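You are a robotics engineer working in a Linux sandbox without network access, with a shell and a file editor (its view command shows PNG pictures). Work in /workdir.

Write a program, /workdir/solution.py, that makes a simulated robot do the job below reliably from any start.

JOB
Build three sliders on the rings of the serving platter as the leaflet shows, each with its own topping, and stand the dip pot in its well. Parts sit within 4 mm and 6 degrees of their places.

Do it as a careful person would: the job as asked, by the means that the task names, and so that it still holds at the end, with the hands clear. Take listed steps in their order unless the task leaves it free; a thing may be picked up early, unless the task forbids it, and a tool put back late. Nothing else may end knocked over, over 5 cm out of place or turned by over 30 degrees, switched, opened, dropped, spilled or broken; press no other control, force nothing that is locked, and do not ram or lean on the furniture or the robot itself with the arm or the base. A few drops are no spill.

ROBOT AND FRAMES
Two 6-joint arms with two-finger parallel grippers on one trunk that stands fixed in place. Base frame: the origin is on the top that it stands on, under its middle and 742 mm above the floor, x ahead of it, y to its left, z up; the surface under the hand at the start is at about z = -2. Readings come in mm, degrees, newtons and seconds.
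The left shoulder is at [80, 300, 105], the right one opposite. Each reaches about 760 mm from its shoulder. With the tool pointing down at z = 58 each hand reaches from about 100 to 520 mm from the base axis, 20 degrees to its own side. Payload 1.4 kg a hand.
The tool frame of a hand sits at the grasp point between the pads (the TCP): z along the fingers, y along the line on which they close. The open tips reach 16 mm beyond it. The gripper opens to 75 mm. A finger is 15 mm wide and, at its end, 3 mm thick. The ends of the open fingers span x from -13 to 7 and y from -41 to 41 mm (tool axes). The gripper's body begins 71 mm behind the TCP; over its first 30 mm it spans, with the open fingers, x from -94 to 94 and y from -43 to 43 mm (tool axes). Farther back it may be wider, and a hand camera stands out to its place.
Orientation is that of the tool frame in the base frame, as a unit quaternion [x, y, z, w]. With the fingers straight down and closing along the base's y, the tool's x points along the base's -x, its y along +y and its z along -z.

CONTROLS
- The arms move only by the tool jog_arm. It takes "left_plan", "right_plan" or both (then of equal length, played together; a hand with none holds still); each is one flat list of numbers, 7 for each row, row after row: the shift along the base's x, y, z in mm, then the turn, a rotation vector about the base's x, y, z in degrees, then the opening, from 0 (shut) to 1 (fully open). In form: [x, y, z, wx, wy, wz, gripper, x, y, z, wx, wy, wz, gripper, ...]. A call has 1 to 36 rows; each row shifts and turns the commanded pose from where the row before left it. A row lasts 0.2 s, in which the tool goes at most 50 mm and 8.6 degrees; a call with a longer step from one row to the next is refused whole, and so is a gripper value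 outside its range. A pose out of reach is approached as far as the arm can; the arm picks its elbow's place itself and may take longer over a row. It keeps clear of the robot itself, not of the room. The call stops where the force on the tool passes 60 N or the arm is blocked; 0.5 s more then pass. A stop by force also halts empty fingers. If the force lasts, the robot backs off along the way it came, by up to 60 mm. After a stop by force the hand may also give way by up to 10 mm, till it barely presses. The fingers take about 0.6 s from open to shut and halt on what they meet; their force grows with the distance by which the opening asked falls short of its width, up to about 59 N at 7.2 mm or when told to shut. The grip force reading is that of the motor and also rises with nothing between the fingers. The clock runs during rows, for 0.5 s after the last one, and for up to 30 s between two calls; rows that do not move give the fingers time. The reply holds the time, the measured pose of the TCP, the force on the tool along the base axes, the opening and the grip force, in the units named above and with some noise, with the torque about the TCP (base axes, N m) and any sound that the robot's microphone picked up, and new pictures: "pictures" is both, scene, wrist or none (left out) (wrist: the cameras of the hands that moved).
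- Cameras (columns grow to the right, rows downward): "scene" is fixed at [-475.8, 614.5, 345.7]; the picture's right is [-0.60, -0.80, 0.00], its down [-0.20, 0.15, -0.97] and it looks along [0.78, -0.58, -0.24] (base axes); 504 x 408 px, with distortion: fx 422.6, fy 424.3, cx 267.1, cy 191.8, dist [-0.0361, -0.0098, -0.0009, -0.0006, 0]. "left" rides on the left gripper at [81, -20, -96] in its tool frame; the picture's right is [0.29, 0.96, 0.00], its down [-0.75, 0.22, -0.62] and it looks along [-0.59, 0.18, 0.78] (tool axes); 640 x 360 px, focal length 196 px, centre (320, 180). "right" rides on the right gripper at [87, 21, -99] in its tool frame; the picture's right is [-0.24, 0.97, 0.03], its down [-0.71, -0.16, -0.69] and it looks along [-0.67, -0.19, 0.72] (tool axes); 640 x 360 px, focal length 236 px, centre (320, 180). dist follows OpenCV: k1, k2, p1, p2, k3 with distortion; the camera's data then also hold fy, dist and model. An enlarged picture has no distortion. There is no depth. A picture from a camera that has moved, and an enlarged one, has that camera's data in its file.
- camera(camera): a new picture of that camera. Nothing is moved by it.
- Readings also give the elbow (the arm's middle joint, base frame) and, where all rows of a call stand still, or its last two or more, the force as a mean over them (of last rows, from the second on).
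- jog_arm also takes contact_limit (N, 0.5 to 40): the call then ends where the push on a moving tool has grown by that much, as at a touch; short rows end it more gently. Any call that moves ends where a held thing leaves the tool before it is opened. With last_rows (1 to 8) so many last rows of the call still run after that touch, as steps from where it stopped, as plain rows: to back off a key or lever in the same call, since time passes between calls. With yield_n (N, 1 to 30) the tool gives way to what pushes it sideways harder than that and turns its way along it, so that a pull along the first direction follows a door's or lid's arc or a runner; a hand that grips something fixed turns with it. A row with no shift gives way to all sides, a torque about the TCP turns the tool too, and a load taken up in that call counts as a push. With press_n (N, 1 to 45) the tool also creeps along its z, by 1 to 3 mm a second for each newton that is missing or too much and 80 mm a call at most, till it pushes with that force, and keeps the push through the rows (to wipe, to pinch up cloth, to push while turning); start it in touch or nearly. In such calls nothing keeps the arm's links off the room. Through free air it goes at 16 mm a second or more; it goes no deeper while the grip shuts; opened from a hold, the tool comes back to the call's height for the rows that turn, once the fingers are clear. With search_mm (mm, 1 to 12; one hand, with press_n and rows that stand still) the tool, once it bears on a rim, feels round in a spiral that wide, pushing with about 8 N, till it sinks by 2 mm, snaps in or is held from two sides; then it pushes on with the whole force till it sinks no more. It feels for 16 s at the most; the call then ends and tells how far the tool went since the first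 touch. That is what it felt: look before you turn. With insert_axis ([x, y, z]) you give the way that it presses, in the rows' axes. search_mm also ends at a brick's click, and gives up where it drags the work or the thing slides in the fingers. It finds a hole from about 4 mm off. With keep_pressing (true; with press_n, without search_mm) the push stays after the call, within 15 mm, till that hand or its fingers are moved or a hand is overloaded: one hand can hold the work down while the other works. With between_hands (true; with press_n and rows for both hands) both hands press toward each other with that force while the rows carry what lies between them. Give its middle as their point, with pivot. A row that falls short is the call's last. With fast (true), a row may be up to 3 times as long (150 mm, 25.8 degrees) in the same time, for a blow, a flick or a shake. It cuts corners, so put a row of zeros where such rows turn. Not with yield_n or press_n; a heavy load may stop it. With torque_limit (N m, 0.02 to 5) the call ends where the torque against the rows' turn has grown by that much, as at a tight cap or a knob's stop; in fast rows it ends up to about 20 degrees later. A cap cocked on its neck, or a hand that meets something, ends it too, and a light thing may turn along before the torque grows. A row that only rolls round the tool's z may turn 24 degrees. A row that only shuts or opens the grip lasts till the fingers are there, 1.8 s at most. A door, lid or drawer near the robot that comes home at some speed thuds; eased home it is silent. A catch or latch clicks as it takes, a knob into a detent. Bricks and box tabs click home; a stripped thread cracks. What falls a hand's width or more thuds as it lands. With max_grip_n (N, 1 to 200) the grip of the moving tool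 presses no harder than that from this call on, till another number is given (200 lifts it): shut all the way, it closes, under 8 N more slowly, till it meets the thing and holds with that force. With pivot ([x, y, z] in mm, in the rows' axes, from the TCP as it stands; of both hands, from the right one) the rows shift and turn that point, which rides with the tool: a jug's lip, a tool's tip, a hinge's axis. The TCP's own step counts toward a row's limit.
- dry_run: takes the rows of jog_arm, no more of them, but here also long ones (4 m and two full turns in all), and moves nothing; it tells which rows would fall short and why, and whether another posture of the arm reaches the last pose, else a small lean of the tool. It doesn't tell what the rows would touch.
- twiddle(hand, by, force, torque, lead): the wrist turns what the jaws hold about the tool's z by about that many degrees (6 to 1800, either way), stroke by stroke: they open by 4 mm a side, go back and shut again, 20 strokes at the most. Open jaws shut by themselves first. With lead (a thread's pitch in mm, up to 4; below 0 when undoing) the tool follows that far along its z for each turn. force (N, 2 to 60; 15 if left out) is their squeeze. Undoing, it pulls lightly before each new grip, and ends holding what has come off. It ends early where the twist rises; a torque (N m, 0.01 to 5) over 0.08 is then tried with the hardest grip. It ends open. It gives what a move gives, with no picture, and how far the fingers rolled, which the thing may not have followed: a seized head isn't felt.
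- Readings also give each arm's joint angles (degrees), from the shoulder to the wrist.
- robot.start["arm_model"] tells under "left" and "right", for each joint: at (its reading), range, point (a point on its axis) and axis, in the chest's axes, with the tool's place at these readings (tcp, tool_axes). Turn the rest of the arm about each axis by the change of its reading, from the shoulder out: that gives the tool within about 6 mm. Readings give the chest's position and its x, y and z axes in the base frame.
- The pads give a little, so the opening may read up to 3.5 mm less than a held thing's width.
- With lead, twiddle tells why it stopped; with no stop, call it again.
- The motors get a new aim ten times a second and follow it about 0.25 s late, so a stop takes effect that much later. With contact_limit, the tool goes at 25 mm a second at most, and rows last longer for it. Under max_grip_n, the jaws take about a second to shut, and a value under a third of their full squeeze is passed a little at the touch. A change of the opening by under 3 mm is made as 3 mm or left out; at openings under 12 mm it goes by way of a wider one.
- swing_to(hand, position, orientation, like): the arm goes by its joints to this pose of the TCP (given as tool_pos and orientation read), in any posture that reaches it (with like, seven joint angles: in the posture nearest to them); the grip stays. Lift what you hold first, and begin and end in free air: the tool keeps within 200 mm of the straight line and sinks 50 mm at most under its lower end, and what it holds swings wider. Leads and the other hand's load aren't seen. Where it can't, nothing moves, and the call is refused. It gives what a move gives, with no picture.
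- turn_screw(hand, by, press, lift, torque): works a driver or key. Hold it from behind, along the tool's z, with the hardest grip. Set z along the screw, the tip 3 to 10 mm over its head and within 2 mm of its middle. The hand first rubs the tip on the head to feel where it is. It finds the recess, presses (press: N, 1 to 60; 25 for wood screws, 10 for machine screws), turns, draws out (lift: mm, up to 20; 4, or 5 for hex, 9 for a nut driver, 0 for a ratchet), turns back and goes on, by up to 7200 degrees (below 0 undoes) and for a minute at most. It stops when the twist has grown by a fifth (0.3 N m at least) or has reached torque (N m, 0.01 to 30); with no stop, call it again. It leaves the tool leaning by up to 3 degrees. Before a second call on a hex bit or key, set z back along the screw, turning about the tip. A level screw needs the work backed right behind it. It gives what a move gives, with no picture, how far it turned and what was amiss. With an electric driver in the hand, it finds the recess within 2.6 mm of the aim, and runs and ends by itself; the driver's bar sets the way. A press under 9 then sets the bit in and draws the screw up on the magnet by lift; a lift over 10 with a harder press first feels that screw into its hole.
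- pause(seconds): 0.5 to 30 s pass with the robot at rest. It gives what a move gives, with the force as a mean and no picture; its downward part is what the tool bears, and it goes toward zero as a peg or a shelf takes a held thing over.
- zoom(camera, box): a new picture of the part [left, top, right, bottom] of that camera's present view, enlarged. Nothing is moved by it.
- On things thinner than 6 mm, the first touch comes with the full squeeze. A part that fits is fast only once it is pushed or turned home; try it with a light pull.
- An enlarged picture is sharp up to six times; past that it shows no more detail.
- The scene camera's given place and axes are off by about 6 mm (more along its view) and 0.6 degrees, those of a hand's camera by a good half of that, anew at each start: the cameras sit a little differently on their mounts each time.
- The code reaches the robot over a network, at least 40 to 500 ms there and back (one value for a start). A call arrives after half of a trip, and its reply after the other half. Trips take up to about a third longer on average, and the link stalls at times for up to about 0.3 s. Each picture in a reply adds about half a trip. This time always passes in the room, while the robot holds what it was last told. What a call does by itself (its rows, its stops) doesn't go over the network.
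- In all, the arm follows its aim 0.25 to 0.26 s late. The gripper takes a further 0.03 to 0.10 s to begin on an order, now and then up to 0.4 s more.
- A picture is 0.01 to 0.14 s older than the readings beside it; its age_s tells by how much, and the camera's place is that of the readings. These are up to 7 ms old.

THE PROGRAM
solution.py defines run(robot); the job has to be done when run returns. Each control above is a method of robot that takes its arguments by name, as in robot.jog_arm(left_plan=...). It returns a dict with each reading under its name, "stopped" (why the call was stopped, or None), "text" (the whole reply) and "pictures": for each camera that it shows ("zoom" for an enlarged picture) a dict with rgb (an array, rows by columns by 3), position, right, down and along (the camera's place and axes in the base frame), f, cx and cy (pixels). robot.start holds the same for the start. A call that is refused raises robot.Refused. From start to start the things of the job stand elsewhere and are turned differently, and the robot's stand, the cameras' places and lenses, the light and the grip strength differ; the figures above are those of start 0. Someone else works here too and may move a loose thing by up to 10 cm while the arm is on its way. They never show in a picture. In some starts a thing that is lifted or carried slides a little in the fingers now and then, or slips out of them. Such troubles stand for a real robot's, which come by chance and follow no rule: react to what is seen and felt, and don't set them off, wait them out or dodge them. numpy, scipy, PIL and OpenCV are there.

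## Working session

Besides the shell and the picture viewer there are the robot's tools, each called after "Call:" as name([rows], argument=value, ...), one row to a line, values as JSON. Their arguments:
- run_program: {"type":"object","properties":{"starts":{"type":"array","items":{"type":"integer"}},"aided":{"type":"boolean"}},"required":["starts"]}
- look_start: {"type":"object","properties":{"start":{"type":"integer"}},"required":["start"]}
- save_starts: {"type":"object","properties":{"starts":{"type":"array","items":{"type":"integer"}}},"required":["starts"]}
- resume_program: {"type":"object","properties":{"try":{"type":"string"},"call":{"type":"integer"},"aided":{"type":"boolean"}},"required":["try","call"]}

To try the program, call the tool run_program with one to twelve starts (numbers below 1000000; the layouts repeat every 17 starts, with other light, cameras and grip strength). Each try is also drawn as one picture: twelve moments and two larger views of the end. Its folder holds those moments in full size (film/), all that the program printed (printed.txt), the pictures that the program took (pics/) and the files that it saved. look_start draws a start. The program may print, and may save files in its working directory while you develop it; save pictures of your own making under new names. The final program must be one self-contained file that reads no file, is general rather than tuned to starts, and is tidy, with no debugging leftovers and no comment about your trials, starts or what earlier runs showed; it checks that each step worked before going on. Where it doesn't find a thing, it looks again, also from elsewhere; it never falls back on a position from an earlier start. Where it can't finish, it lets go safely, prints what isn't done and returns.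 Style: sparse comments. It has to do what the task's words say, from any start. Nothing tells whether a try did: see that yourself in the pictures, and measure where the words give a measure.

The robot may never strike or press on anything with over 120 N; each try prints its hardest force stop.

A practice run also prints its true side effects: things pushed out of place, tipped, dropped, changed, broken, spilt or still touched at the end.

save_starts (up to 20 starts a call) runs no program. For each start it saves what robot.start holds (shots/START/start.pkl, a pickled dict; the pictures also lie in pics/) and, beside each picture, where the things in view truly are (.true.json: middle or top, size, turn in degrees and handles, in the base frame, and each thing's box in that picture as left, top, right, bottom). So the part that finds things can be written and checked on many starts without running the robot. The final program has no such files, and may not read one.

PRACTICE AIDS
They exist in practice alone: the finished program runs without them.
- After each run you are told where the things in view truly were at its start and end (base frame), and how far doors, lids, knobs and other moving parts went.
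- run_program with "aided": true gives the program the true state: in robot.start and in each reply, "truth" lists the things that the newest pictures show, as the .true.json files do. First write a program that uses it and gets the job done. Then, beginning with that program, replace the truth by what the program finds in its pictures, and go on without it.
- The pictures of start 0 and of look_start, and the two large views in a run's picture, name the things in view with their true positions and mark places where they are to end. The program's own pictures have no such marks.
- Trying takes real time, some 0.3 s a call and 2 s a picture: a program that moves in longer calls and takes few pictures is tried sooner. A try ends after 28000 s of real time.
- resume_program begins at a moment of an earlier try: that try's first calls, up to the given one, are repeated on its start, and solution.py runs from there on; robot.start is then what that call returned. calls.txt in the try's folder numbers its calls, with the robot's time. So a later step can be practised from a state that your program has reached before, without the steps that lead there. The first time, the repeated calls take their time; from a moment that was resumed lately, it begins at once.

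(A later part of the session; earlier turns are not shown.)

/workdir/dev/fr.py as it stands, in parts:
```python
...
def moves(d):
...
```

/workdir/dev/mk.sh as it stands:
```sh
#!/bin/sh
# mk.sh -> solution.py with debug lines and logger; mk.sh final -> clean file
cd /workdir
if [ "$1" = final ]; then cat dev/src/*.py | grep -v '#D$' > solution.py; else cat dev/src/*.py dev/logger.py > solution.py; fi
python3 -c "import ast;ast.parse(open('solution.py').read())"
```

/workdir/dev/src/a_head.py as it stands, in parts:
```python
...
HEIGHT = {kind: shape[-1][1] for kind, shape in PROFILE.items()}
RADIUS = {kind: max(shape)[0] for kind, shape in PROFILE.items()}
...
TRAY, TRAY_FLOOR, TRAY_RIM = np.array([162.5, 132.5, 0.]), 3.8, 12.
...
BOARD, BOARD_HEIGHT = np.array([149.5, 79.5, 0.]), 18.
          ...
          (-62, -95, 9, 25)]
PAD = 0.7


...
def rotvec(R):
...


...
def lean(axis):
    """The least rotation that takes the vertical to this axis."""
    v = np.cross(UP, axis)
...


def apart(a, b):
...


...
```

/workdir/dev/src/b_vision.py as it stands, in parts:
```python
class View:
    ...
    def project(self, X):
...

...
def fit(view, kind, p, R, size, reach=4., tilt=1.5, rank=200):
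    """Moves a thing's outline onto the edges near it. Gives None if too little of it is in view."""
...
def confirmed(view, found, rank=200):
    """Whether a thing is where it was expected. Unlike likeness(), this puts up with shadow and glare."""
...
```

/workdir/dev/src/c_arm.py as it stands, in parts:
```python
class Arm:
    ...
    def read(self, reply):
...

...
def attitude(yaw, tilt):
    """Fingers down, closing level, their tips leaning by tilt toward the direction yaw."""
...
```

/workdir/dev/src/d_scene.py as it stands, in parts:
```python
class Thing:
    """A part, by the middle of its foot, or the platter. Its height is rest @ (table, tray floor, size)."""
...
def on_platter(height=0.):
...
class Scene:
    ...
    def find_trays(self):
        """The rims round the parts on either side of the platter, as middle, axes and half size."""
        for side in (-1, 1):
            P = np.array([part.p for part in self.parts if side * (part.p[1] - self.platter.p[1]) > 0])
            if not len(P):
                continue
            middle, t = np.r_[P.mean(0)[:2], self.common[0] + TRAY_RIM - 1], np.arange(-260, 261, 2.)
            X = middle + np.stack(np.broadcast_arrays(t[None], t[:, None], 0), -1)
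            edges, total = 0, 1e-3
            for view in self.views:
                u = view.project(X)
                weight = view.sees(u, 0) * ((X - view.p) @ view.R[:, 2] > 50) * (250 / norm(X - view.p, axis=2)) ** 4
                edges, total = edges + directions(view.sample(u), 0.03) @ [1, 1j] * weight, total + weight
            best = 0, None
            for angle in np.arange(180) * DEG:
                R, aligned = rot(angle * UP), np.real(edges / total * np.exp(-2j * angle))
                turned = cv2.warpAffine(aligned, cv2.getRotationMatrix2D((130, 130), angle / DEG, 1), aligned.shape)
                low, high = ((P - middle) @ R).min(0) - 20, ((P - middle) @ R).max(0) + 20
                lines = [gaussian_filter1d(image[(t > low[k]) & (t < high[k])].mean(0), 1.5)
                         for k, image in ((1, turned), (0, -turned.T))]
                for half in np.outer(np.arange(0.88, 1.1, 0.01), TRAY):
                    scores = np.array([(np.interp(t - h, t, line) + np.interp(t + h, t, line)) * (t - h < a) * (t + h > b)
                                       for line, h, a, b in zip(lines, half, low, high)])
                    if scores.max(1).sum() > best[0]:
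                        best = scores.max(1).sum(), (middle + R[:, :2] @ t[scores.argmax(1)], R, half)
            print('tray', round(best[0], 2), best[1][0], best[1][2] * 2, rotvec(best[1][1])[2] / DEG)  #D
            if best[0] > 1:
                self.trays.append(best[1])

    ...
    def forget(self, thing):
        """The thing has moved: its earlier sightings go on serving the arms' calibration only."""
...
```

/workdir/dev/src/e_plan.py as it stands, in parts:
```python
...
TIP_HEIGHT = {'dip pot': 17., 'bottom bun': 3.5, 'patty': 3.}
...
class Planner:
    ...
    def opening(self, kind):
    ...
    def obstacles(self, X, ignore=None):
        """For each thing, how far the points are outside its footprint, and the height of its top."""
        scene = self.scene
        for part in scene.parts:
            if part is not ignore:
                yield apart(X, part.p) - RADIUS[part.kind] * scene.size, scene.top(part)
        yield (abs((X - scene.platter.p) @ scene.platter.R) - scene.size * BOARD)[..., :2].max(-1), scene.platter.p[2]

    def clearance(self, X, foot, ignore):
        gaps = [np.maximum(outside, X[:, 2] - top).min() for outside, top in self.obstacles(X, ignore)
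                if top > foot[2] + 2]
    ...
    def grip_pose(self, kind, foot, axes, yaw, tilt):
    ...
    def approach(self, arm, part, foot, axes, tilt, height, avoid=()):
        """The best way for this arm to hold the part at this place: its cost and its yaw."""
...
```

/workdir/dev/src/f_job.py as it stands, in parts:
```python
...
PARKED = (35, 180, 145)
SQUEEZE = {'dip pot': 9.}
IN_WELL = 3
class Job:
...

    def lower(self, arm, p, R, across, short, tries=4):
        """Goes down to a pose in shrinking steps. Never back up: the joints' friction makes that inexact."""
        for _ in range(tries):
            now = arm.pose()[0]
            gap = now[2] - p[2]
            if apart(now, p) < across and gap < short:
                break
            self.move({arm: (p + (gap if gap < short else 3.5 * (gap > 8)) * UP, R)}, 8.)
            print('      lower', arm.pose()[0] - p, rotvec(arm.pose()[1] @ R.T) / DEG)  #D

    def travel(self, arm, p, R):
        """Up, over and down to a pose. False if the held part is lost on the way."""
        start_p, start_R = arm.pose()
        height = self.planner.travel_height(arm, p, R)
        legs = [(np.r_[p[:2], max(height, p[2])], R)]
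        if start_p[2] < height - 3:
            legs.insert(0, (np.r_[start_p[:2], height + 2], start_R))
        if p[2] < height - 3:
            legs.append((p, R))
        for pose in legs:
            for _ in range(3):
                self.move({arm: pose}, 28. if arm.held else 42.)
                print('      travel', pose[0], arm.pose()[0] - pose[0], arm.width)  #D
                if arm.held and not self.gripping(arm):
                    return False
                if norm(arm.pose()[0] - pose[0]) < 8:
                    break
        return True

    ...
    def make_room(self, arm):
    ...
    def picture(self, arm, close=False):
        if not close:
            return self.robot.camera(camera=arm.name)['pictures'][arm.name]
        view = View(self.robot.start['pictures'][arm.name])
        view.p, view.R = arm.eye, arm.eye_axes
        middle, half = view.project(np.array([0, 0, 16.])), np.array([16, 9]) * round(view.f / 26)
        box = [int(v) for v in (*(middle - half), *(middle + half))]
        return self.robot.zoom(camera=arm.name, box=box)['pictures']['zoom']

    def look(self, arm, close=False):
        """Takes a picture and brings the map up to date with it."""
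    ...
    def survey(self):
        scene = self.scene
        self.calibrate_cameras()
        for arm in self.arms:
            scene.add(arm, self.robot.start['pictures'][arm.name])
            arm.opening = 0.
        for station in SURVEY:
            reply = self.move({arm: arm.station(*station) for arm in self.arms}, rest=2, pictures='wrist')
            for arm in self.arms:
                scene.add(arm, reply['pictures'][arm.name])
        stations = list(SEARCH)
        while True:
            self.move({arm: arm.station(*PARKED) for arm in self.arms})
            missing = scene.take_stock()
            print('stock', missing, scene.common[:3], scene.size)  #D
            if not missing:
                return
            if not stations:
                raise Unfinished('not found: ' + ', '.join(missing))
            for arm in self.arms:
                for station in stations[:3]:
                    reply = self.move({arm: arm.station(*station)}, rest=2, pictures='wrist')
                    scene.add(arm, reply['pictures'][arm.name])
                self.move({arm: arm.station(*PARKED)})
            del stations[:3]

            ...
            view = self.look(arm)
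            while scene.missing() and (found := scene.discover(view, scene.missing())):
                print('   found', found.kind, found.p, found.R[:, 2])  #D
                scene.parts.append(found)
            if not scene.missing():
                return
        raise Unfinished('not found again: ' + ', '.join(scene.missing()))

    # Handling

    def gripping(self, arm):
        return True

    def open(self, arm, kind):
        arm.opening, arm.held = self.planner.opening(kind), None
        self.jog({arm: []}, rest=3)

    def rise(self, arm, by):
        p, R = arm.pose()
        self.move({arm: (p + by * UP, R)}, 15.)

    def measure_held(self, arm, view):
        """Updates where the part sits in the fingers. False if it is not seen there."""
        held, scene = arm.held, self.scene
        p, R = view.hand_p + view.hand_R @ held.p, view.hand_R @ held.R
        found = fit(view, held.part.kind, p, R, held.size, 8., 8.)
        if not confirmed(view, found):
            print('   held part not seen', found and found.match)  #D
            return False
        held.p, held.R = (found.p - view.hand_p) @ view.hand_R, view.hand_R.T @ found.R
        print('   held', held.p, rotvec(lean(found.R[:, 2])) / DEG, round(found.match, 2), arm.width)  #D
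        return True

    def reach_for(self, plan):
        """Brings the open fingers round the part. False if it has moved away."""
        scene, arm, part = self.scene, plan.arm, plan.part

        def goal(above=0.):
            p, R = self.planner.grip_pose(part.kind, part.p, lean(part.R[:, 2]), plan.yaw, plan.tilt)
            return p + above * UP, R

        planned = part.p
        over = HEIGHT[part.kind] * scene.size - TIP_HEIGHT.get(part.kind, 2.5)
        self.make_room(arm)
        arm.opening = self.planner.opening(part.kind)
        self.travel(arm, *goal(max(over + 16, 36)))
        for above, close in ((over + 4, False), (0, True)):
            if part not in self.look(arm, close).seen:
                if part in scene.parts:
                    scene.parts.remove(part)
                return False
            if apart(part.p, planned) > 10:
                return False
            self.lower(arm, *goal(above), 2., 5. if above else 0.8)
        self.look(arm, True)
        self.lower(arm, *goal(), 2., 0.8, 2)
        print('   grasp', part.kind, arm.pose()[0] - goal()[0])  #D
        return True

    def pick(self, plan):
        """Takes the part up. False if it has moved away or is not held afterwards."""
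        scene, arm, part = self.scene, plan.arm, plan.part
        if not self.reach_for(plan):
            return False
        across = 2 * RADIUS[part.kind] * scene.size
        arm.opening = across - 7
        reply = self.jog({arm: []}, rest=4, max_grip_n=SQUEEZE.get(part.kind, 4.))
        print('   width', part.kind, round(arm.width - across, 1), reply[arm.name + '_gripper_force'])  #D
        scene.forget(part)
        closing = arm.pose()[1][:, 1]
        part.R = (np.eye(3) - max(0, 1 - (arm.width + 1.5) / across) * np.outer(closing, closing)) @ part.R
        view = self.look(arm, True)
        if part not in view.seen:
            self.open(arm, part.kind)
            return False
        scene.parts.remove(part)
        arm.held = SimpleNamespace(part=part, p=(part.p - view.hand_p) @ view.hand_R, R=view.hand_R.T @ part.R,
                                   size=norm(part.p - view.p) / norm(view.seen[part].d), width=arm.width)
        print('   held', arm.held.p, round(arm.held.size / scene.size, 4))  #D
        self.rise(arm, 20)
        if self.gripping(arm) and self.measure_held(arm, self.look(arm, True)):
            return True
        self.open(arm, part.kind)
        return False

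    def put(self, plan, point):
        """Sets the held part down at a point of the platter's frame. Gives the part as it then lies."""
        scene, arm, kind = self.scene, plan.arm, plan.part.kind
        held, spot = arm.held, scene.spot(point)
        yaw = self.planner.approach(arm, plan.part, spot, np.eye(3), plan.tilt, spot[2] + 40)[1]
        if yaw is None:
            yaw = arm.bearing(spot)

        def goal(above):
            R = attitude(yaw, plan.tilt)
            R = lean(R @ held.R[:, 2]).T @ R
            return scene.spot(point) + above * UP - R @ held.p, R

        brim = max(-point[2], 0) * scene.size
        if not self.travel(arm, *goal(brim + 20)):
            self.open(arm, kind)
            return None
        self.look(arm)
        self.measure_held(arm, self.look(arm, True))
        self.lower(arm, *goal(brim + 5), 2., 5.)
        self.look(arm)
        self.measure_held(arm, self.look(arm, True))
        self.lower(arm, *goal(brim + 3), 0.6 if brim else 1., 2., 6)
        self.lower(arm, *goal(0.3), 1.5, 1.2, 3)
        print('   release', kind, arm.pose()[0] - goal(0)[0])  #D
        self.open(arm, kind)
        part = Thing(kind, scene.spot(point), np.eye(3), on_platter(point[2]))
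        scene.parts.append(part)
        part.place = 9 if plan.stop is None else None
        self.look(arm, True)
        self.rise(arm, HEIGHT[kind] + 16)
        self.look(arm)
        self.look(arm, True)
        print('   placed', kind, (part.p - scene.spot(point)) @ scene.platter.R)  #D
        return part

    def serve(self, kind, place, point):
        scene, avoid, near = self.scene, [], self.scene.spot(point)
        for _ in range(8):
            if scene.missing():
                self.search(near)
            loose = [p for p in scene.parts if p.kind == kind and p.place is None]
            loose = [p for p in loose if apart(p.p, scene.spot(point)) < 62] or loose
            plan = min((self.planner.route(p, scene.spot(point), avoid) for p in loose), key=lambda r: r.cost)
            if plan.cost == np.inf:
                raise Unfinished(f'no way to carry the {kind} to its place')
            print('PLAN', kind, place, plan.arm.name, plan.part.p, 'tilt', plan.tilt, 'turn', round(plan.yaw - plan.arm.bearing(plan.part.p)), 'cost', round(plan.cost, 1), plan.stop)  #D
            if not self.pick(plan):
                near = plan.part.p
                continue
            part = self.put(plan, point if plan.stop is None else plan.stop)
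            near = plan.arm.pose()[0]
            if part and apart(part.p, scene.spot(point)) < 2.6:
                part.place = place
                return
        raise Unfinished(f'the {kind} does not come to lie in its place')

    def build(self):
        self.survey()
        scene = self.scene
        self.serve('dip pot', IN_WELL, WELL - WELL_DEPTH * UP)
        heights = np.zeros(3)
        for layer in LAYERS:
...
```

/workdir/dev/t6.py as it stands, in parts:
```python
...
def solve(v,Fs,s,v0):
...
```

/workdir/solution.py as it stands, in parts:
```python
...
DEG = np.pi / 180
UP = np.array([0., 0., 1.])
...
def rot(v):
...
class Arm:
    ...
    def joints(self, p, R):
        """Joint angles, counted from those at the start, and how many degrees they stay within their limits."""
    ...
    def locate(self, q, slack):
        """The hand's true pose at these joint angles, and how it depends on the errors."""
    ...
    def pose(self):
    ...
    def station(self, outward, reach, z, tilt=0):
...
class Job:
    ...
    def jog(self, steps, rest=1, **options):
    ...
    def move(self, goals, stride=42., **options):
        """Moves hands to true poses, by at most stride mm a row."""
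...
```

```bash
cd /workdir && cat runs/017_start1/out.txt
```

```text
   !! None [('left hand out of reach, approached as far as the arm can', 'row 2 (row 2: joint 4 at its end (1 is at the shoulder); short by 21.0 mm and 0.0 degrees)'), ('right hand out of reach, approached as far as the arm can', 'row 2 (row 2: joint 4 at its end (1 is at the shoulder); short by 19.0 mm and 0.0 degrees)')]
1x0.003        sd [0.0, 0.0, 0.0] mean [0.0, 0.0, 0.0] [0. 0. 0. 0. 0. 0. 0. 0. 0. 0. 0. 0. 0.]
   !! None [('left hand out of reach, approached as far as the arm can', 'row 1 (row 1: joint 4 at its end (1 is at the shoulder); short by 16.0 mm and 1.0 degrees)'), ('right hand out of reach, approached as far as the arm can', 'row 1 (row 1: joint 4 at its end (1 is at the shoulder); short by 15.0 mm and 0.0 degrees)')]
1x0.03         sd [0.0, 0.0, 0.0] mean [0.0, 0.0, 0.0] [0. 0. 0. 0. 0. 0. 0. 0. 0. 0. 0. 0. 0.]
   !! None [('left hand out of reach, approached as far as the arm can', 'row 1 (row 1: joint 4 at its end (1 is at the shoulder); short by 13.0 mm and 1.0 degrees)'), ('right hand out of reach, approached as far as the arm can', 'row 1 (row 1: joint 4 at its end (1 is at the shoulder); short by 13.0 mm and 1.0 degrees)')]
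1x0.1          sd [0.52, 0.29, 0.42] mean [-0.1, -0.03, -0.24] [-0.1  0.  -0.1  0.  -0.9  0.   0.   0.   0.  -1.4  0.   0.  -0.6]
   !! None [('left hand out of reach, approached as far as the arm can', 'row 1 (row 1: joint 4 at its end (1 is at the shoulder); short by 13.0 mm and 0.0 degrees)'), ('right hand out of reach, approached as far as the arm can', 'row 1 (row 1: joint 4 at its end (1 is at the shoulder); short by 11.0 mm and 1.0 degrees)')]
1x0.3          sd [0.4, 0.34, 0.71] mean [-0.03, -0.03, -0.41] [-1.4  0.  -0.4  0.   0.  -2.7  0.  -0.1 -1.4  0.   0.   0.   0. ]
   !! None [('left hand out of reach, approached as far as the arm can', 'row 1 (row 1: joint 4 at its end (1 is at the shoulder); short by 12.0 mm and 1.0 degrees)'), ('right hand out of reach, approached as far as the arm can', 'row 1 (row 1: joint 4 at its end (1 is at the shoulder); short by 10.0 mm and 1.0 degrees)')]
1x1            sd [0.31, 0.39, 0.72] mean [-0.08, 0.01, -1.17] [-1.5 -2.4 -2.  -1.4 -0.1 -2.1 -1.1 -1.7 -0.5 -0.5 -1.8 -0.5  0. ]
   !! None [('left hand out of reach, approached as far as the arm can', 'row 1 (row 1: joint 4 at its end (1 is at the shoulder); short by 11.0 mm and 1.0 degrees)'), ('right hand out of reach, approached as far as the arm can', 'row 1 (row 1: joint 4 at its end (1 is at the shoulder); short by 11.0 mm and 0.0 degrees)')]
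1x2            sd [0.5, 0.36, 0.81] mean [0.02, 0.05, -2.13] [-2.  -2.4 -3.9 -1.2 -3.1 -1.5 -3.  -1.7 -1.4 -2.1 -1.  -2.6 -2.4]
   !! None [('left hand out of reach, approached as far as the arm can', 'row 2 (row 2: joint 4 at its end (1 is at the shoulder); short by 13.0 mm and 1.0 degrees)'), ('right hand out of reach, approached as far as the arm can', 'row 2 (row 2: joint 4 at its end (1 is at the shoulder); short by 11.0 mm and 0.0 degrees)')]
1x1 rest0      sd [0.41, 0.34, 0.84] mean [-0.03, 0.02, -1.18] [-0.4 -1.7 -0.2 -3.2 -2.  -0.4 -0.9 -0.5 -1.3 -2.3 -1.2 -1.3 -0.4]
   !! None [('left hand out of reach, approached as far as the arm can', 'row 1 (row 1: joint 4 at its end (1 is at the shoulder); short by 12.0 mm and 1.0 degrees)'), ('right hand out of reach, approached as far as the arm can', 'row 1 (row 1: joint 4 at its end (1 is at the shoulder); short by 14.0 mm and 0.0 degrees)')]
4x.25          sd [0.51, 0.49, 0.8] mean [0.03, -0.03, -0.87] [-1.2 -2.1 -0.1 -1.4 -0.6 -1.7  0.5 -1.9 -0.3 -1.2  0.  -1.1 -1.1]
   !! None [('left hand out of reach, approached as far as the arm can', 'row 1 (row 1: joint 4 at its end (1 is at the shoulder); short by 11.0 mm and 1.0 degrees)'), ('right hand out of reach, approached as far as the arm can', 'row 1 (row 1: joint 4 at its end (1 is at the shoulder); short by 11.0 mm and 1.0 degrees)')]
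10x.1          sd [0.76, 0.45, 1.41] mean [-0.02, 0.04, -1.17] [-3.5  0.3 -0.9 -4.1  1.1 -1.1 -1.3 -0.6 -2.7  0.  -0.5 -2.2 -0.5]
   !! None [('left hand out of reach, approached as far as the arm can', 'row 1 (row 1: joint 4 at its end (1 is at the shoulder); short by 10.0 mm and 0.0 degrees)'), ('right hand out of reach, approached as far as the arm can', 'row 1 (row 1: joint 4 at its end (1 is at the shoulder); short by 11.0 mm and 1.0 degrees)')]
30x.03         sd [0.0, 0.02, 0.02] mean [0.0, 0.0, -0.0] [0. 0. 0. 0. 0. 0. 0. 0. 0. 0. 0. 0. 0.]
   !! None [('left hand out of reach, approached as far as the arm can', 'row 1 (row 1: joint 4 at its end (1 is at the shoulder); short by 9.0 mm and 1.0 degrees)'), ('right hand out of reach, approached as far as the arm can', 'row 1 (row 1: joint 4 at its end (1 is at the shoulder); short by 11.0 mm and 1.0 degrees)')]
contact        sd [0.37, 0.29, 0.75] mean [0.05, 0.02, -1.05] [-0.1 -2.8 -0.2 -1.9 -0.1 -1.7 -1.1 -1.2 -1.9 -0.9 -0.4  0.  -2.1]
   !! None [('left hand out of reach, approached as far as the arm can', 'row 1 (row 1: joint 4 at its end (1 is at the shoulder); short by 11.0 mm and 1.0 degrees)'), ('right hand out of reach, approached as far as the arm can', 'row 1 (row 1: joint 4 at its end (1 is at the shoulder); short by 13.0 mm and 0.0 degrees)')]
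fast           sd [0.58, 0.4, 0.81] mean [-0.01, 0.07, -1.15] [-1.5 -0.2  0.1 -0.5 -1.7 -0.3 -2.3 -1.7 -0.4 -1.3 -1.8 -1.  -1.6]
   !! None [('left hand out of reach, approached as far as the arm can', 'row 1 (row 1: joint 4 at its end (1 is at the shoulder); short by 11.0 mm and 0.0 degrees)'), ('right hand out of reach, approached as far as the arm can', 'row 1 (row 1: joint 4 at its end (1 is at the shoulder); short by 15.0 mm and 0.0 degrees)')]
roll           sd [1.43, 0.6, 1.26] mean [0.05, -0.1, -0.12] [-1.3  1.3  1.5  1.  -0.2 -1.8  0.1 -0.7  0.2  0.  -0.1  0.   0.3]
The platter is complete.
```

```bash
cd /workdir
python3 - <<'E'
import sys;sys.path.insert(0,'dev');from ed import sub
sub('c','''    def bearing(self, p):''','''    def nudge(self, shift):
        """A row that shifts the hand and leaves the wrist joints, which have the most play, as they are."""
        J = self.locate(self.joints(self.p, self.R)[0], self.slack)[2][:, :3]
        return np.r_[shift, J[3:] @ solve(J[:3], shift) / DEG]

    def bearing(self, p):''')
E
cat > dev/probe_fric.py <<'E'

def build(self):
    rng=np.random.default_rng(1);A=self.arms
    for st in [(10,200,100,0),(0,330,100,0),(0,440,110,20)]:
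      for gain in (1.,1.4):
        res=[]
        for k in range(8):
            arm=A[k%2];p,R=arm.station(*st);p=p+rng.normal(0,4,3)
            self.move({arm:(p+20*UP+rng.normal(0,3,3),rot(rng.normal(0,.03,3))@R)})
            self.move({arm:(p+7*UP,R)},20.)
            H=[]
            for i in range(14):
                e=p-arm.pose()[0];H.append(-e);gap=-e[2];off=norm(e[:2])
                if off<.8 and gap<2:break
                want=max(gap/2-1,1.)+min(off,2)*.7
                self.jog({arm:[arm.nudge(np.r_[gain*e[:2],min(want-gap,0) if gap>.5 else 1.5])]},rest=0)
            res.append((len(H)-1,off,gap,min(h[2] for h in H)))
            if k<1:print('   ',*np.array(H))
        print(st,gain,*np.array(res).T)
Job.build=build
E
cat dev/src/*.py dev/probe_fric.py dev/logger.py > solution.py
```

```text
(no output)
```

Call:
run_program(starts=[1], aided=true)

```text
start 1: the program ran to its end; ended at 331 s after 321 calls; force stops 0; side effects: none; picture: runs/018_start1/film.png
truly, at the start (base frame, mm): serving platter middle [251.0, 17.0, 2.0], turned -44.0 degrees; bottom bun middle [255.0, 424.0, 5.0], turned 77.0 degrees; fried patty middle [345.0, 416.0, 4.0], turned -91.0 degrees; tomato slice middle [233.0, 242.0, 2.0], turned -155.0 degrees; sesame top bun middle [419.0, 279.0, 11.0], turned 18.0 degrees; bottom bun middle [253.0, 317.0, 5.0], turned 155.0 degrees; fried patty middle [344.0, 337.0, 4.0], turned -41.0 degrees; onion slice middle [254.0, -417.0, 2.0], turned -42.0 degrees; sesame top bun middle [337.0, -340.0, 11.0], turned 169.0 degrees; bottom bun middle [237.0, -343.0, 5.0], turned -175.0 degrees; fried patty middle [342.0, 259.0, 4.0], turned 9.0 degrees; pineapple slice middle [260.0, -259.0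, 2.0], turned 8.0 degrees; sesame top bun middle [338.0, -428.0, 11.0], turned -91.0 degrees; dip pot middle [372.0, -265.0, 15.0], turned 100.0 degrees; cream tray middle [341.0, -341.0, -2.0], turned -92.0 degrees; white tray middle [330.0, 338.0, -2.0], turned -91.0 degrees
truly, at the end (base frame, mm): serving platter middle [251.0, 17.0, 2.0], turned -44.0 degrees; bottom bun middle [255.0, 424.0, 5.0], turned 77.0 degrees; fried patty middle [345.0, 416.0, 4.0], turned -91.0 degrees; tomato slice middle [233.0, 242.0, 2.0], turned -155.0 degrees; sesame top bun middle [419.0, 279.0, 11.0], turned 18.0 degrees; bottom bun middle [253.0, 317.0, 5.0], turned 155.0 degrees; fried patty middle [344.0, 337.0, 4.0], turned -41.0 degrees; onion slice middle [254.0, -417.0, 2.0], turned -42.0 degrees; sesame top bun middle [337.0, -340.0, 11.0], turned 169.0 degrees; bottom bun middle [237.0, -343.0, 5.0], turned -175.0 degrees; fried patty middle [342.0, 259.0, 4.0], turned 9.0 degrees; pineapple slice middle [260.0, -259.0, 2.0], turned 8.0 degrees; sesame top bun middle [338.0, -428.0, 11.0], turned -91.0 degrees; dip pot middle [372.0, -265.0, 15.0], turned 100.0 degrees; cream tray middle [341.0, -341.0, -2.0], turned -92.0 degrees; white tray middle [330.0, 338.0, -2.0], turned -91.0 degrees
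1  1.3 -0.7] [ 0.6 -1.  -0.9 -0.8  0.7 -0.1  1.3 -0.7]
The platter is complete.
```

```bash
cd /workdir && cat runs/018_start1/out.txt
```

```text
    [-1.  -0.   6.6] [0.8 0.1 2.9] [-0.8  0.5  1.5] [-0.1 -0.1  1.6]
(10, 200, 100, 0) 1.0 [3. 4. 3. 3. 3. 2. 3. 5.] [0.2 0.3 0.3 0.8 0.4 0.3 0.4 0.6] [1.6 0.2 1.4 1.9 1.2 1.8 1.1 1.1] [1.5 0.2 1.4 1.9 1.2 1.8 1.1 1.1]
    [-0.2 -0.7  6.2] [0.1 1.3 3. ] [-0.7  0.6  2.2] [-0.4 -1.6  1.3] [1.7 0.7 1.3] [0.8 0.8 1.5] [ 0.3 -0.2  2.2] [-1.8 -0.6  1.3] [0.4 0.6 0.8]
(10, 200, 100, 0) 1.4 [8. 5. 3. 4. 3. 8. 3. 6.] [0.7 0.4 0.3 0.4 0.7 0.7 0.7 0.7] [0.8 0.9 1.2 1.  1.4 0.7 0.9 0.8] [0.8 0.9 1.2 1.  1.4 0.5 0.9 0.6]
    [-3.   1.8  8.8] [-0.5  0.7  4.3] [0.7 0.5 1.6] [ 1.1 -0.3  0.5] [ 2.2 -0.  -0.3] [ 1.  -0.2 -0.5] [-1.3 -0.1  1.4] [-0.9  0.2  1.6] [ 0.2 -0.   1.9]
(0, 330, 100, 0) 1.0 [8. 9. 4. 4. 4. 3. 3. 7.] [0.2 0.5 0.8 0.6 0.5 0.6 0.5 0.5] [1.9 1.6 1.  1.  0.9 1.4 1.7 1.7] [-0.5  0.5  1.   1.   0.9  1.4  1.7 -0.4]
    [-2.9 -1.5  6.4] [1.  0.2 6.8] [1.6 0.6 4.3] [-0.9 -0.1  0.8] [-0.9  0.4  0.7] [ 0.6 -0.3  0.2]
(0, 330, 100, 0) 1.4 [5. 4. 3. 2. 5. 3. 3. 4.] [0.6 0.3 0.6 0.6 0.6 0.5 0.4 0.5] [ 0.2  0.9  1.8  1.9 -0.   0.8  0.7  1. ] [ 0.2  0.4  1.8  1.9 -0.   0.8  0.7  1. ]
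    [ 1.3 -0.2  4.6] [1.1 0.2 3.1] [-1.3  0.6  0.6] [-0.4  0.1  0.7]
(0, 440, 110, 20) 1.0 [ 3. 13.  2.  3.  7.  3.  5.  2.] [0.4 1.5 0.8 0.3 0.8 0.7 0.5 0.6] [ 0.7 -1.   1.8  1.6  1.5  1.6 -0.7  1.6] [ 0.6 -1.   1.8  1.6 -2.5  1.6 -2.7  1.6]
    [-1.2  2.9 10.3] [ 0.1 -0.8  5.5] [ 1.5 -0.5  3.1] [-0.5 -0.2  0.6]
(0, 440, 110, 20) 1.4 [ 3.  4. 10. 13.  5.  7.  3.  4.] [0.5 0.6 0.6 0.4 0.4 0.6 0.5 0.7] [ 0.6  1.3  1.3  1.1  1.8 -0.1  1.3 -0.7] [ 0.6 -1.  -0.9 -0.8  0.7 -0.1  1.3 -0.7]
The platter is complete.
```

```bash
cd /workdir && python3 - <<'E'
import sys;sys.path.insert(0,'dev');from ed import sub
s=open('dev/src/f_job.py').read()
a=s.index("    def lower(");b=s.index("    def travel(")
s=s[:a]+'''    def settle(self, arm, point, target, across, above):
        """Steps a point of the hand down to just above a target. Single rows are the arm's most exact moves."""
        for _ in range(14):
            p, R = arm.pose()
            miss = target - p - R @ point
            gap, off = -miss[2], norm(miss[:2])
            print('      settle', -miss)  #D
            if gap < above and off < (across if gap > 0 else 1.6 * across):
                return True
            height = max(gap / 2 - 1, 0.6 * above) + 0.7 * min(off, 2)
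            shift = np.r_[miss[:2], min(height - gap, 0)] if gap > 0 else 2.5 * UP
            self.jog({arm: [arm.nudge(shift / max(1, norm(shift) / 8))]}, rest=0)
        return False

'''+s[b:]
a=s.index("    # Handling");b=s.index("    def serve(")
s=s[:a]+'''    # Handling

    def gripping(self, arm, kind):
        return -17 < arm.width - 2 * RADIUS[kind] * self.scene.size < 5

    def open(self, arm, kind):
        arm.opening, arm.held = self.planner.opening(kind), None
        for _ in range(3):
            if arm.width < arm.opening - 3:
                self.jog({arm: []}, rest=3)

    def rise(self, arm, by):
        p, R = arm.pose()
        for _ in range(3):
            if arm.pose()[0][2] < p[2] + by - 6:
                self.move({arm: (p + by * UP, R)}, 12.)

    def measure_held(self, arm):
        """Updates where the part sits in the fingers, from how its outline has moved. False if it is not there."""
        view, held = self.look(arm, True), arm.held
        first, kind = held.first, held.part.kind
        p, R = view.hand_p + view.hand_R @ held.fit_p, view.hand_R @ held.fit_R
        fits = [fit(view, kind, p, R, held.size, *freedom) for freedom in ((2., 2.), (9., 10.))]
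        fits = [found for found in fits if confirmed(view, found)]
        if not fits or not self.gripping(arm, kind):
            print('   held part not seen', arm.width)  #D
            return False
        found = fits[0] if fits[0].match > fits[-1].match - 0.08 else fits[-1]
        held.fit_p, held.fit_R = (found.p - view.hand_p) @ view.hand_R, view.hand_R.T @ found.R
        middle = HEIGHT[kind] / 2 * UP
        slide = held.fit_p - first.fit_p + (held.fit_R - first.fit_R) @ middle
        turn = rotvec(held.fit_R @ inv(first.fit_R))
        # Depth and tilt are measured poorly, so they count only as far as something clearly has changed.
        ray = (held.fit_p - arm.eye) / norm(held.fit_p - arm.eye)
        slide -= ray * (slide @ ray) / (1 + norm(np.cross(slide, ray)) ** 4)
        held.R = rot(turn * (1 - 1 / (1 + (norm(turn) / (6 * DEG)) ** 4))) @ first.R
        held.p = first.p + slide - (held.R - first.R) @ middle
        print('   held', held.p, 'raw', held.fit_p - first.fit_p, turn / DEG, [round(float(f.match), 2) for f in fits], arm.width)  #D
        return True

    def reach_for(self, plan):
        """Brings the open fingers round the part. False if it has moved away or they do not get there."""
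        scene, arm, part = self.scene, plan.arm, plan.part

        def goal(above=0.):
            p, R = self.planner.grip_pose(part.kind, part.p, lean(part.R[:, 2]), plan.yaw, plan.tilt)
            return p + above * UP, R

        def still_there(close):
            if part not in self.look(arm, close).seen and part in scene.parts:
                scene.parts.remove(part)
            return part in scene.parts and apart(part.p, planned) < 10

        planned = part.p
        over = HEIGHT[part.kind] * scene.size - TIP_HEIGHT.get(part.kind, 2.5)
        self.make_room(arm)
        arm.opening = self.planner.opening(part.kind)
        self.travel(arm, *goal(max(over + 16, 36)))
        if not still_there(False):
            return False
        self.move({arm: goal(over + 6)}, 15.)
        if not still_there(True):
            return False
        p, R = goal(over + 1)
        self.settle(arm, TIPS, p + R @ TIPS, 2.2, 9.)
        self.move({arm: goal(4.)}, 15.)
        if not still_there(True):
            return False
        p, R = goal(-1.2)
        return self.settle(arm, TIPS, p + R @ TIPS, 1.6, 2.2)

    def pick(self, plan):
        """Takes the part up. False if it is not held afterwards."""
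        scene, arm, part = self.scene, plan.arm, plan.part
        if not self.reach_for(plan):
            return False
        arm.opening, across = 0., 2 * RADIUS[part.kind] * scene.size
        for _ in range(2):
            reply = self.jog({arm: []}, rest=4, max_grip_n=SQUEEZE.get(part.kind, 3.))
            print('   width', part.kind, round(arm.width - across, 1), reply[arm.name + '_gripper_force'])  #D
        scene.forget(part)
        closing = arm.pose()[1][:, 1]
        part.R = (np.eye(3) - np.clip(1 - (arm.width + 3) / across, 0, 0.3) * np.outer(closing, closing)) @ part.R
        view = self.look(arm, True)
        if part in view.seen and self.gripping(arm, part.kind):
            scene.parts.remove(part)
            arm.held = SimpleNamespace(part=part, size=scene.size, p=(part.p - view.hand_p) @ view.hand_R,
                                       R=view.hand_R.T @ part.R, fit_R=arm.eye_axes @ view.seen[part].R,
                                       fit_p=arm.eye + scene.size * arm.eye_axes @ view.seen[part].d)
            arm.held.first = copy(arm.held)
            print('   held', arm.held.p, arm.held.fit_p - arm.held.p)  #D
            self.rise(arm, 20)
            if self.measure_held(arm):
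                return True
        part.R = lean(part.R[:, 2])
        self.open(arm, part.kind)
        return False

    def put(self, plan, point):
        """Sets the held part down at a point of the platter's frame. Gives the part as it then lies."""
        scene, arm, kind = self.scene, plan.arm, plan.part.kind
        held, spot = arm.held, scene.spot(point)
        yaw = self.planner.approach(arm, plan.part, spot, np.eye(3), plan.tilt, spot[2] + 40)[1]
        if yaw is None:
            yaw = arm.bearing(spot)

        def goal(above):
            R = attitude(yaw, plan.tilt)
            R = lean(R @ held.R[:, 2]).T @ R
            return scene.spot(point) + above * UP - R @ held.p, R

        brim = max(-point[2], 0) * scene.size
        if not self.travel(arm, *goal(brim + 20)):
            self.open(arm, kind)
            return None
        self.look(arm)
        self.measure_held(arm)
        self.move({arm: goal(brim + 8)}, 15.)
        self.look(arm)
        self.measure_held(arm)
        if brim:
            self.settle(arm, held.p, scene.spot(point) + brim * UP, 0.6, 3.)
        self.settle(arm, held.p, scene.spot(point), 1., 2.8)
        self.open(arm, kind)
        part = Thing(kind, scene.spot(point), np.eye(3), on_platter(point[2]))
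        scene.parts.append(part)
        part.place = 9 if plan.stop is None else None
        self.look(arm, True)
        self.rise(arm, HEIGHT[kind] + 16)
        self.look(arm)
        self.look(arm, True)
        print('   placed', kind, (part.p - scene.spot(point)) @ scene.platter.R)  #D
        return part

'''+s[b:]
open('dev/src/f_job.py','w').write(s)
sub('f',"if arm.held and not self.gripping(arm):","if arm.held and not self.gripping(arm, arm.held.part.kind):")
sub('f',"SQUEEZE = {'dip pot': 9.}","SQUEEZE = {'dip pot': 9., 'bottom bun': 1.5, 'top bun': 1.5}")
sub('a',"PAD = 0.7\n","PAD, TIPS = 0.7, np.array([0., 0., 16.])\n")
sub('f',"view.project(np.array([0, 0, 16.]))","view.project(TIPS)")
sub('f','''            if not missing:
                return
''','''            if not missing:
                return scene.find_trays()
''')
sub('d',"if best[0] > 1:","if best[0] > 1.5:")
sub('e','''scene.size * BOARD)[..., :2].max(-1), scene.platter.p[2]
''','''scene.size * BOARD)[..., :2].max(-1), scene.platter.p[2]
        for middle, R, half in scene.trays:
            yield abs((abs((X - middle) @ R) - half)[..., :2].max(-1)) - 3, scene.common[0] + TRAY_RIM
''')
E
dev/mk.sh
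```

```text
(no output)
```

Call:
run_program(starts=[0,1,2,3], aided=true)

```text
start 0: the program ran to its end; ended at 500 s after 397 calls; force stops 0; side effects: none; picture: runs/019_start0/film.png
truly, at the start (base frame, mm): serving platter middle [270.0, 80.0, 6.0], turned -17.0 degrees; bottom bun middle [213.0, 454.0, 9.0], turned -145.0 degrees; fried patty middle [320.0, 460.0, 8.0], turned -84.0 degrees; tomato slice middle [270.0, -280.0, 6.0], turned 22.0 degrees; sesame top bun middle [423.0, 320.0, 14.0], turned 149.0 degrees; bottom bun middle [204.0, 366.0, 9.0], turned 16.0 degrees; fried patty middle [328.0, 382.0, 8.0], turned -34.0 degrees; onion slice middle [308.0, -369.0, 6.0], turned -29.0 degrees; sesame top bun middle [375.0, -274.0, 14.0], turned -150.0 degrees; bottom bun middle [253.0, 291.0, 9.0], turned 72.0 degrees; fried patty middle [336.0, 304.0, 8.0], turned 16.0 degrees; pineapple slice middle [278.0, -215.0, 6.0], turned 21.0 degrees; sesame top bun middle [390.0, -349.0, 14.0], turned -59.0 degrees; dip pot middle [386.0, -179.0, 18.0], turned -52.0 degrees; cream tray middle [376.0, -276.0, 3.0], turned -79.0 degrees; white tray middle [314.0, 381.0, 3.0], turned -84.0 degrees
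truly, at the end (base frame, mm): serving platter middle [270.0, 80.0, 6.0], turned -17.0 degrees; bottom bun middle [262.0, 51.0, 22.0], turned 83.0 degrees; fried patty middle [262.0, 52.0, 36.0], turned 153.0 degrees; tomato slice middle [172.0, 76.0, 47.0], turned 49.0 degrees; sesame top bun middle [174.0, 77.0, 64.0], turned 82.0 degrees; bottom bun middle [174.0, 78.0, 22.0], turned -12.0 degrees; fried patty middle [175.0, 76.0, 36.0], turned -114.0 degrees; onion slice middle [262.0, 51.0, 47.0], turned 67.0 degrees; sesame top bun middle [260.0, 51.0, 65.0], turned -134.0 degrees; bottom bun middle [350.0, 27.0, 22.0], turned 10.0 degrees; fried patty middle [349.0, 25.0, 36.0], turned -29.0 degrees; pineapple slice middle [349.0, 25.0, 47.0], turned 18.0 degrees; sesame top bun middle [348.0, 25.0, 66.0], turned -12.0 degrees; dip pot middle [326.0, 109.0, 26.0], turned -16.0 degrees; white tray middle [314.0, 381.0, 3.0], turned -84.0 degrees; cream tray middle [376.0, -276.0, 3.0], turned -79.0 degrees
   travel [ 207.5 -403.2  145. ] [ 2.4 -0.9  2.3] 66.6
The platter is complete.

start 1: the program ran to its end; ended at 525 s after 403 calls; force stops 0; side effects: none; picture: runs/019_start1/film.png
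truly, at the start (base frame, mm): serving platter middle [251.0, 17.0, 2.0], turned -44.0 degrees; bottom bun middle [255.0, 424.0, 5.0], turned 77.0 degrees; fried patty middle [345.0, 416.0, 4.0], turned -91.0 degrees; tomato slice middle [233.0, 242.0, 2.0], turned -155.0 degrees; sesame top bun middle [419.0, 279.0, 11.0], turned 18.0 degrees; bottom bun middle [253.0, 317.0, 5.0], turned 155.0 degrees; fried patty middle [344.0, 337.0, 4.0], turned -41.0 degrees; onion slice middle [254.0, -417.0, 2.0], turned -42.0 degrees; sesame top bun middle [337.0, -340.0, 11.0], turned 169.0 degrees; bottom bun middle [237.0, -343.0, 5.0], turned -175.0 degrees; fried patty middle [342.0, 259.0, 4.0], turned 9.0 degrees; pineapple slice middle [260.0, -259.0, 2.0], turned 8.0 degrees; sesame top bun middle [338.0, -428.0, 11.0], turned -91.0 degrees; dip pot middle [372.0, -265.0, 15.0], turned 100.0 degrees; cream tray middle [341.0, -341.0, -2.0], turned -92.0 degrees; white tray middle [330.0, 338.0, -2.0], turned -91.0 degrees
truly, at the end (base frame, mm): serving platter middle [251.0, 17.0, 2.0], turned -44.0 degrees; bottom bun middle [156.0, 64.0, 19.0], turned -64.0 degrees; fried patty middle [157.0, 62.0, 34.0], turned 148.0 degrees; tomato slice middle [155.0, 65.0, 46.0], turned -145.0 degrees; sesame top bun middle [228.0, -7.0, 66.0], turned -40.0 degrees; bottom bun middle [228.0, -6.0, 19.0], turned 69.0 degrees; fried patty middle [227.0, -7.0, 34.0], turned -111.0 degrees; onion slice middle [227.0, -7.0, 47.0], turned 51.0 degrees; sesame top bun middle [157.0, 63.0, 66.0], turned -117.0 degrees; bottom bun middle [298.0, -77.0, 19.0], turned -86.0 degrees; fried patty middle [299.0, -75.0, 34.0], turned -40.0 degrees; pineapple slice middle [300.0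, -75.0, 47.0], turned 0.0 degrees; sesame top bun middle [299.0, -77.0, 67.0], turned 28.0 degrees; dip pot middle [319.0, 16.0, 23.0], turned 144.0 degrees; white tray middle [330.0, 338.0, -2.0], turned -91.0 degrees; cream tray middle [341.0, -341.0, -2.0], turned -92.0 degrees
   travel [ 207.6 -403.2  145. ] [-0.6 -3.1 -0.9] 71.5
The platter is complete.

start 2: the program ran to its end; ended at 588 s after 403 calls; force stops 0; side effects: none; picture: runs/019_start2/film.png
truly, at the start (base frame, mm): serving platter middle [297.0, -193.0, 3.0], turned -155.0 degrees; bottom bun middle [278.0, 200.0, 6.0], turned 159.0 degrees; fried patty middle [358.0, 218.0, 5.0], turned -88.0 degrees; tomato slice middle [272.0, 129.0, 3.0], turned 36.0 degrees; sesame top bun middle [357.0, -422.0, 11.0], turned 26.0 degrees; bottom bun middle [249.0, -494.0, 6.0], turned 180.0 degrees; fried patty middle [361.0, 134.0, 5.0], turned -38.0 degrees; onion slice middle [278.0, -582.0, 3.0], turned -38.0 degrees; sesame top bun middle [372.0, -520.0, 11.0], turned 52.0 degrees; bottom bun middle [245.0, 46.0, 6.0], turned -113.0 degrees; fried patty middle [363.0, 51.0, 5.0], turned 12.0 degrees; pineapple slice middle [273.0, -415.0, 3.0], turned 12.0 degrees; sesame top bun middle [450.0, 56.0, 11.0], turned 112.0 degrees; dip pot middle [357.0, -586.0, 15.0], turned 94.0 degrees; napkin middle [335.0, 400.0, 19.0], its own corners [[370.0, 447.0, -6.0], [211.0, 411.0, 2.0], [369.0, 332.0, 30.0], [459.0, 361.0, -4.0]], 21% lying open; cream tray middle [365.0, -496.0, 0.0], turned -88.0 degrees
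truly, at the end (base frame, mm): serving platter middle [297.0, -193.0, 3.0], turned -155.0 degrees; bottom bun middle [279.0, -159.0, 19.0], turned 149.0 degrees; fried patty middle [283.0, -165.0, 34.0], turned -137.0 degrees; tomato slice middle [365.0, -126.0, 45.0], turned 3.0 degrees; sesame top bun middle [196.0, -206.0, 65.0], turned 40.0 degrees; bottom bun middle [194.0, -205.0, 19.0], turned -132.0 degrees; fried patty middle [367.0, -124.0, 33.0], turned -58.0 degrees; onion slice middle [282.0, -165.0, 45.0], turned 49.0 degrees; sesame top bun middle [366.0, -126.0, 63.0], turned 126.0 degrees; bottom bun middle [368.0, -123.0, 19.0], turned -165.0 degrees; fried patty middle [195.0, -205.0, 34.0], turned -34.0 degrees; pineapple slice middle [197.0, -205.0, 46.0], turned 42.0 degrees; sesame top bun middle [282.0, -162.0, 64.0], turned 76.0 degrees; dip pot middle [274.0, -253.0, 23.0], turned 179.0 degrees; napkin middle [335.0, 400.0, 19.0], its own corners [[370.0, 447.0, -6.0], [211.0, 411.0, 2.0], [369.0, 332.0, 30.0], [459.0, 361.0, -4.0]], 21% lying open; cream tray middle [365.0, -496.0, 0.0], turned -88.0 degrees
      travel [207.5 403.4 145. ] [ 1.7  2.  -0.6] 69.1
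The platter is complete.

start 3: the program ran to its end; ended at 557 s after 443 calls; force stops 0; side effects: none; picture: runs/019_start3/film.png
truly, at the start (base frame, mm): serving platter middle [344.0, -207.0, 9.0], turned 95.0 degrees; bottom bun middle [262.0, -552.0, 12.0], turned 62.0 degrees; fried patty middle [375.0, 190.0, 11.0], turned -90.0 degrees; tomato slice middle [279.0, 175.0, 8.0], turned -55.0 degrees; sesame top bun middle [349.0, -613.0, 18.0], turned -92.0 degrees; bottom bun middle [265.0, 96.0, 12.0], turned 63.0 degrees; fried patty middle [376.0, 108.0, 11.0], turned -40.0 degrees; onion slice middle [263.0, -622.0, 8.0], turned -38.0 degrees; sesame top bun middle [371.0, -542.0, 18.0], turned 102.0 degrees; bottom bun middle [300.0, 19.0, 12.0], turned -160.0 degrees; fried patty middle [376.0, 26.0, 11.0], turned 10.0 degrees; pineapple slice middle [258.0, -459.0, 9.0], turned 12.0 degrees; sesame top bun middle [463.0, 64.0, 18.0], turned 68.0 degrees; dip pot middle [373.0, -454.0, 22.0], turned 25.0 degrees; napkin middle [351.0, 369.0, 25.0], its own corners [[388.0, 415.0, 0.0], [227.0, 385.0, 8.0], [383.0, 299.0, 35.0], [473.0, 325.0, 2.0]], 21% lying open; cream tray middle [348.0, -538.0, 5.0], turned -88.0 degrees
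truly, at the end (base frame, mm): serving platter middle [344.0, -207.0, 9.0], turned 95.0 degrees; bottom bun middle [373.0, -205.0, 26.0], turned 127.0 degrees; fried patty middle [369.0, -105.0, 41.0], turned -112.0 degrees; tomato slice middle [381.0, -304.0, 54.0], turned -125.0 degrees; sesame top bun middle [364.0, -107.0, 74.0], turned 7.0 degrees; bottom bun middle [382.0, -304.0, 26.0], turned 1.0 degrees; fried patty middle [377.0, -204.0, 41.0], turned -74.0 degrees; onion slice middle [375.0, -205.0, 54.0], turned 66.0 degrees; sesame top bun middle [368.0, -205.0, 73.0], turned -178.0 degrees; bottom bun middle [365.0, -105.0, 26.0], turned 158.0 degrees; fried patty middle [384.0, -304.0, 41.0], turned -46.0 degrees; pineapple slice middle [368.0, -103.0, 54.0], turned 83.0 degrees; sesame top bun middle [385.0, -304.0, 73.0], turned -63.0 degrees; dip pot middle [295.0, -161.0, 30.0], turned 80.0 degrees; napkin middle [351.0, 369.0, 25.0], its own corners [[388.0, 415.0, 0.0], [227.0, 385.0, 8.0], [383.0, 299.0, 35.0], [473.0, 325.0, 2.0]], 21% lying open; cream tray middle [348.0, -538.0, 5.0], turned -88.0 degrees
      travel [ 207.3 -403.2  145. ] [1.7 0.6 1. ] 72.0
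The platter is complete.
```

```bash
cd /workdir && python3 dev/ev.py runs/019*
```

```text
019_start0 | The platter is complete. | plans 13 stock 1 moved 0 found 0 shift 0 !! 8 notseen 0 t 500.1
      bot 1.0 fri 1.9 tom 3.6 ses 1.4 | bot 0.9 fri 0.8 oni 0.9 ses 1.4 | bot 3.0 fri 1.4 pin 1.4 ses 0.5 | dip 3.2
019_start1 | The platter is complete. | plans 13 stock 1 moved 0 found 0 shift 0 !! 0 notseen 0 t 525.4
      bot 2.4 fri 0.5 tom 3.8 ses 1.0 | bot 0.6 fri 1.5 oni 1.5 ses 0.7 | bot 2.5 fri 0.4 pin 0.7 ses 2.1 | dip 1.8
019_start2 | The platter is complete. | plans 13 stock 1 moved 0 found 0 shift 1 !! 0 notseen 0 t 588.0
      bot 2.4 fri 2.4 tom 4.3 ses 3.3 | bot 7.6 fri 0.9 oni 1.9 ses 3.4 | bot 4.6 fri 3.6 pin 1.6 ses 2.9 | dip 2.1
019_start3 | The platter is complete. | plans 15 stock 1 moved 0 found 1 shift 2 !! 7 notseen 1 t 556.7
      bot 3.5 fri 1.6 tom 4.5 ses 0.8 | bot 3.8 fri 0.3 oni 1.9 ses 8.8 | bot 3.0 fri 1.0 pin 1.9 ses 4.5 | dip 0.5
```

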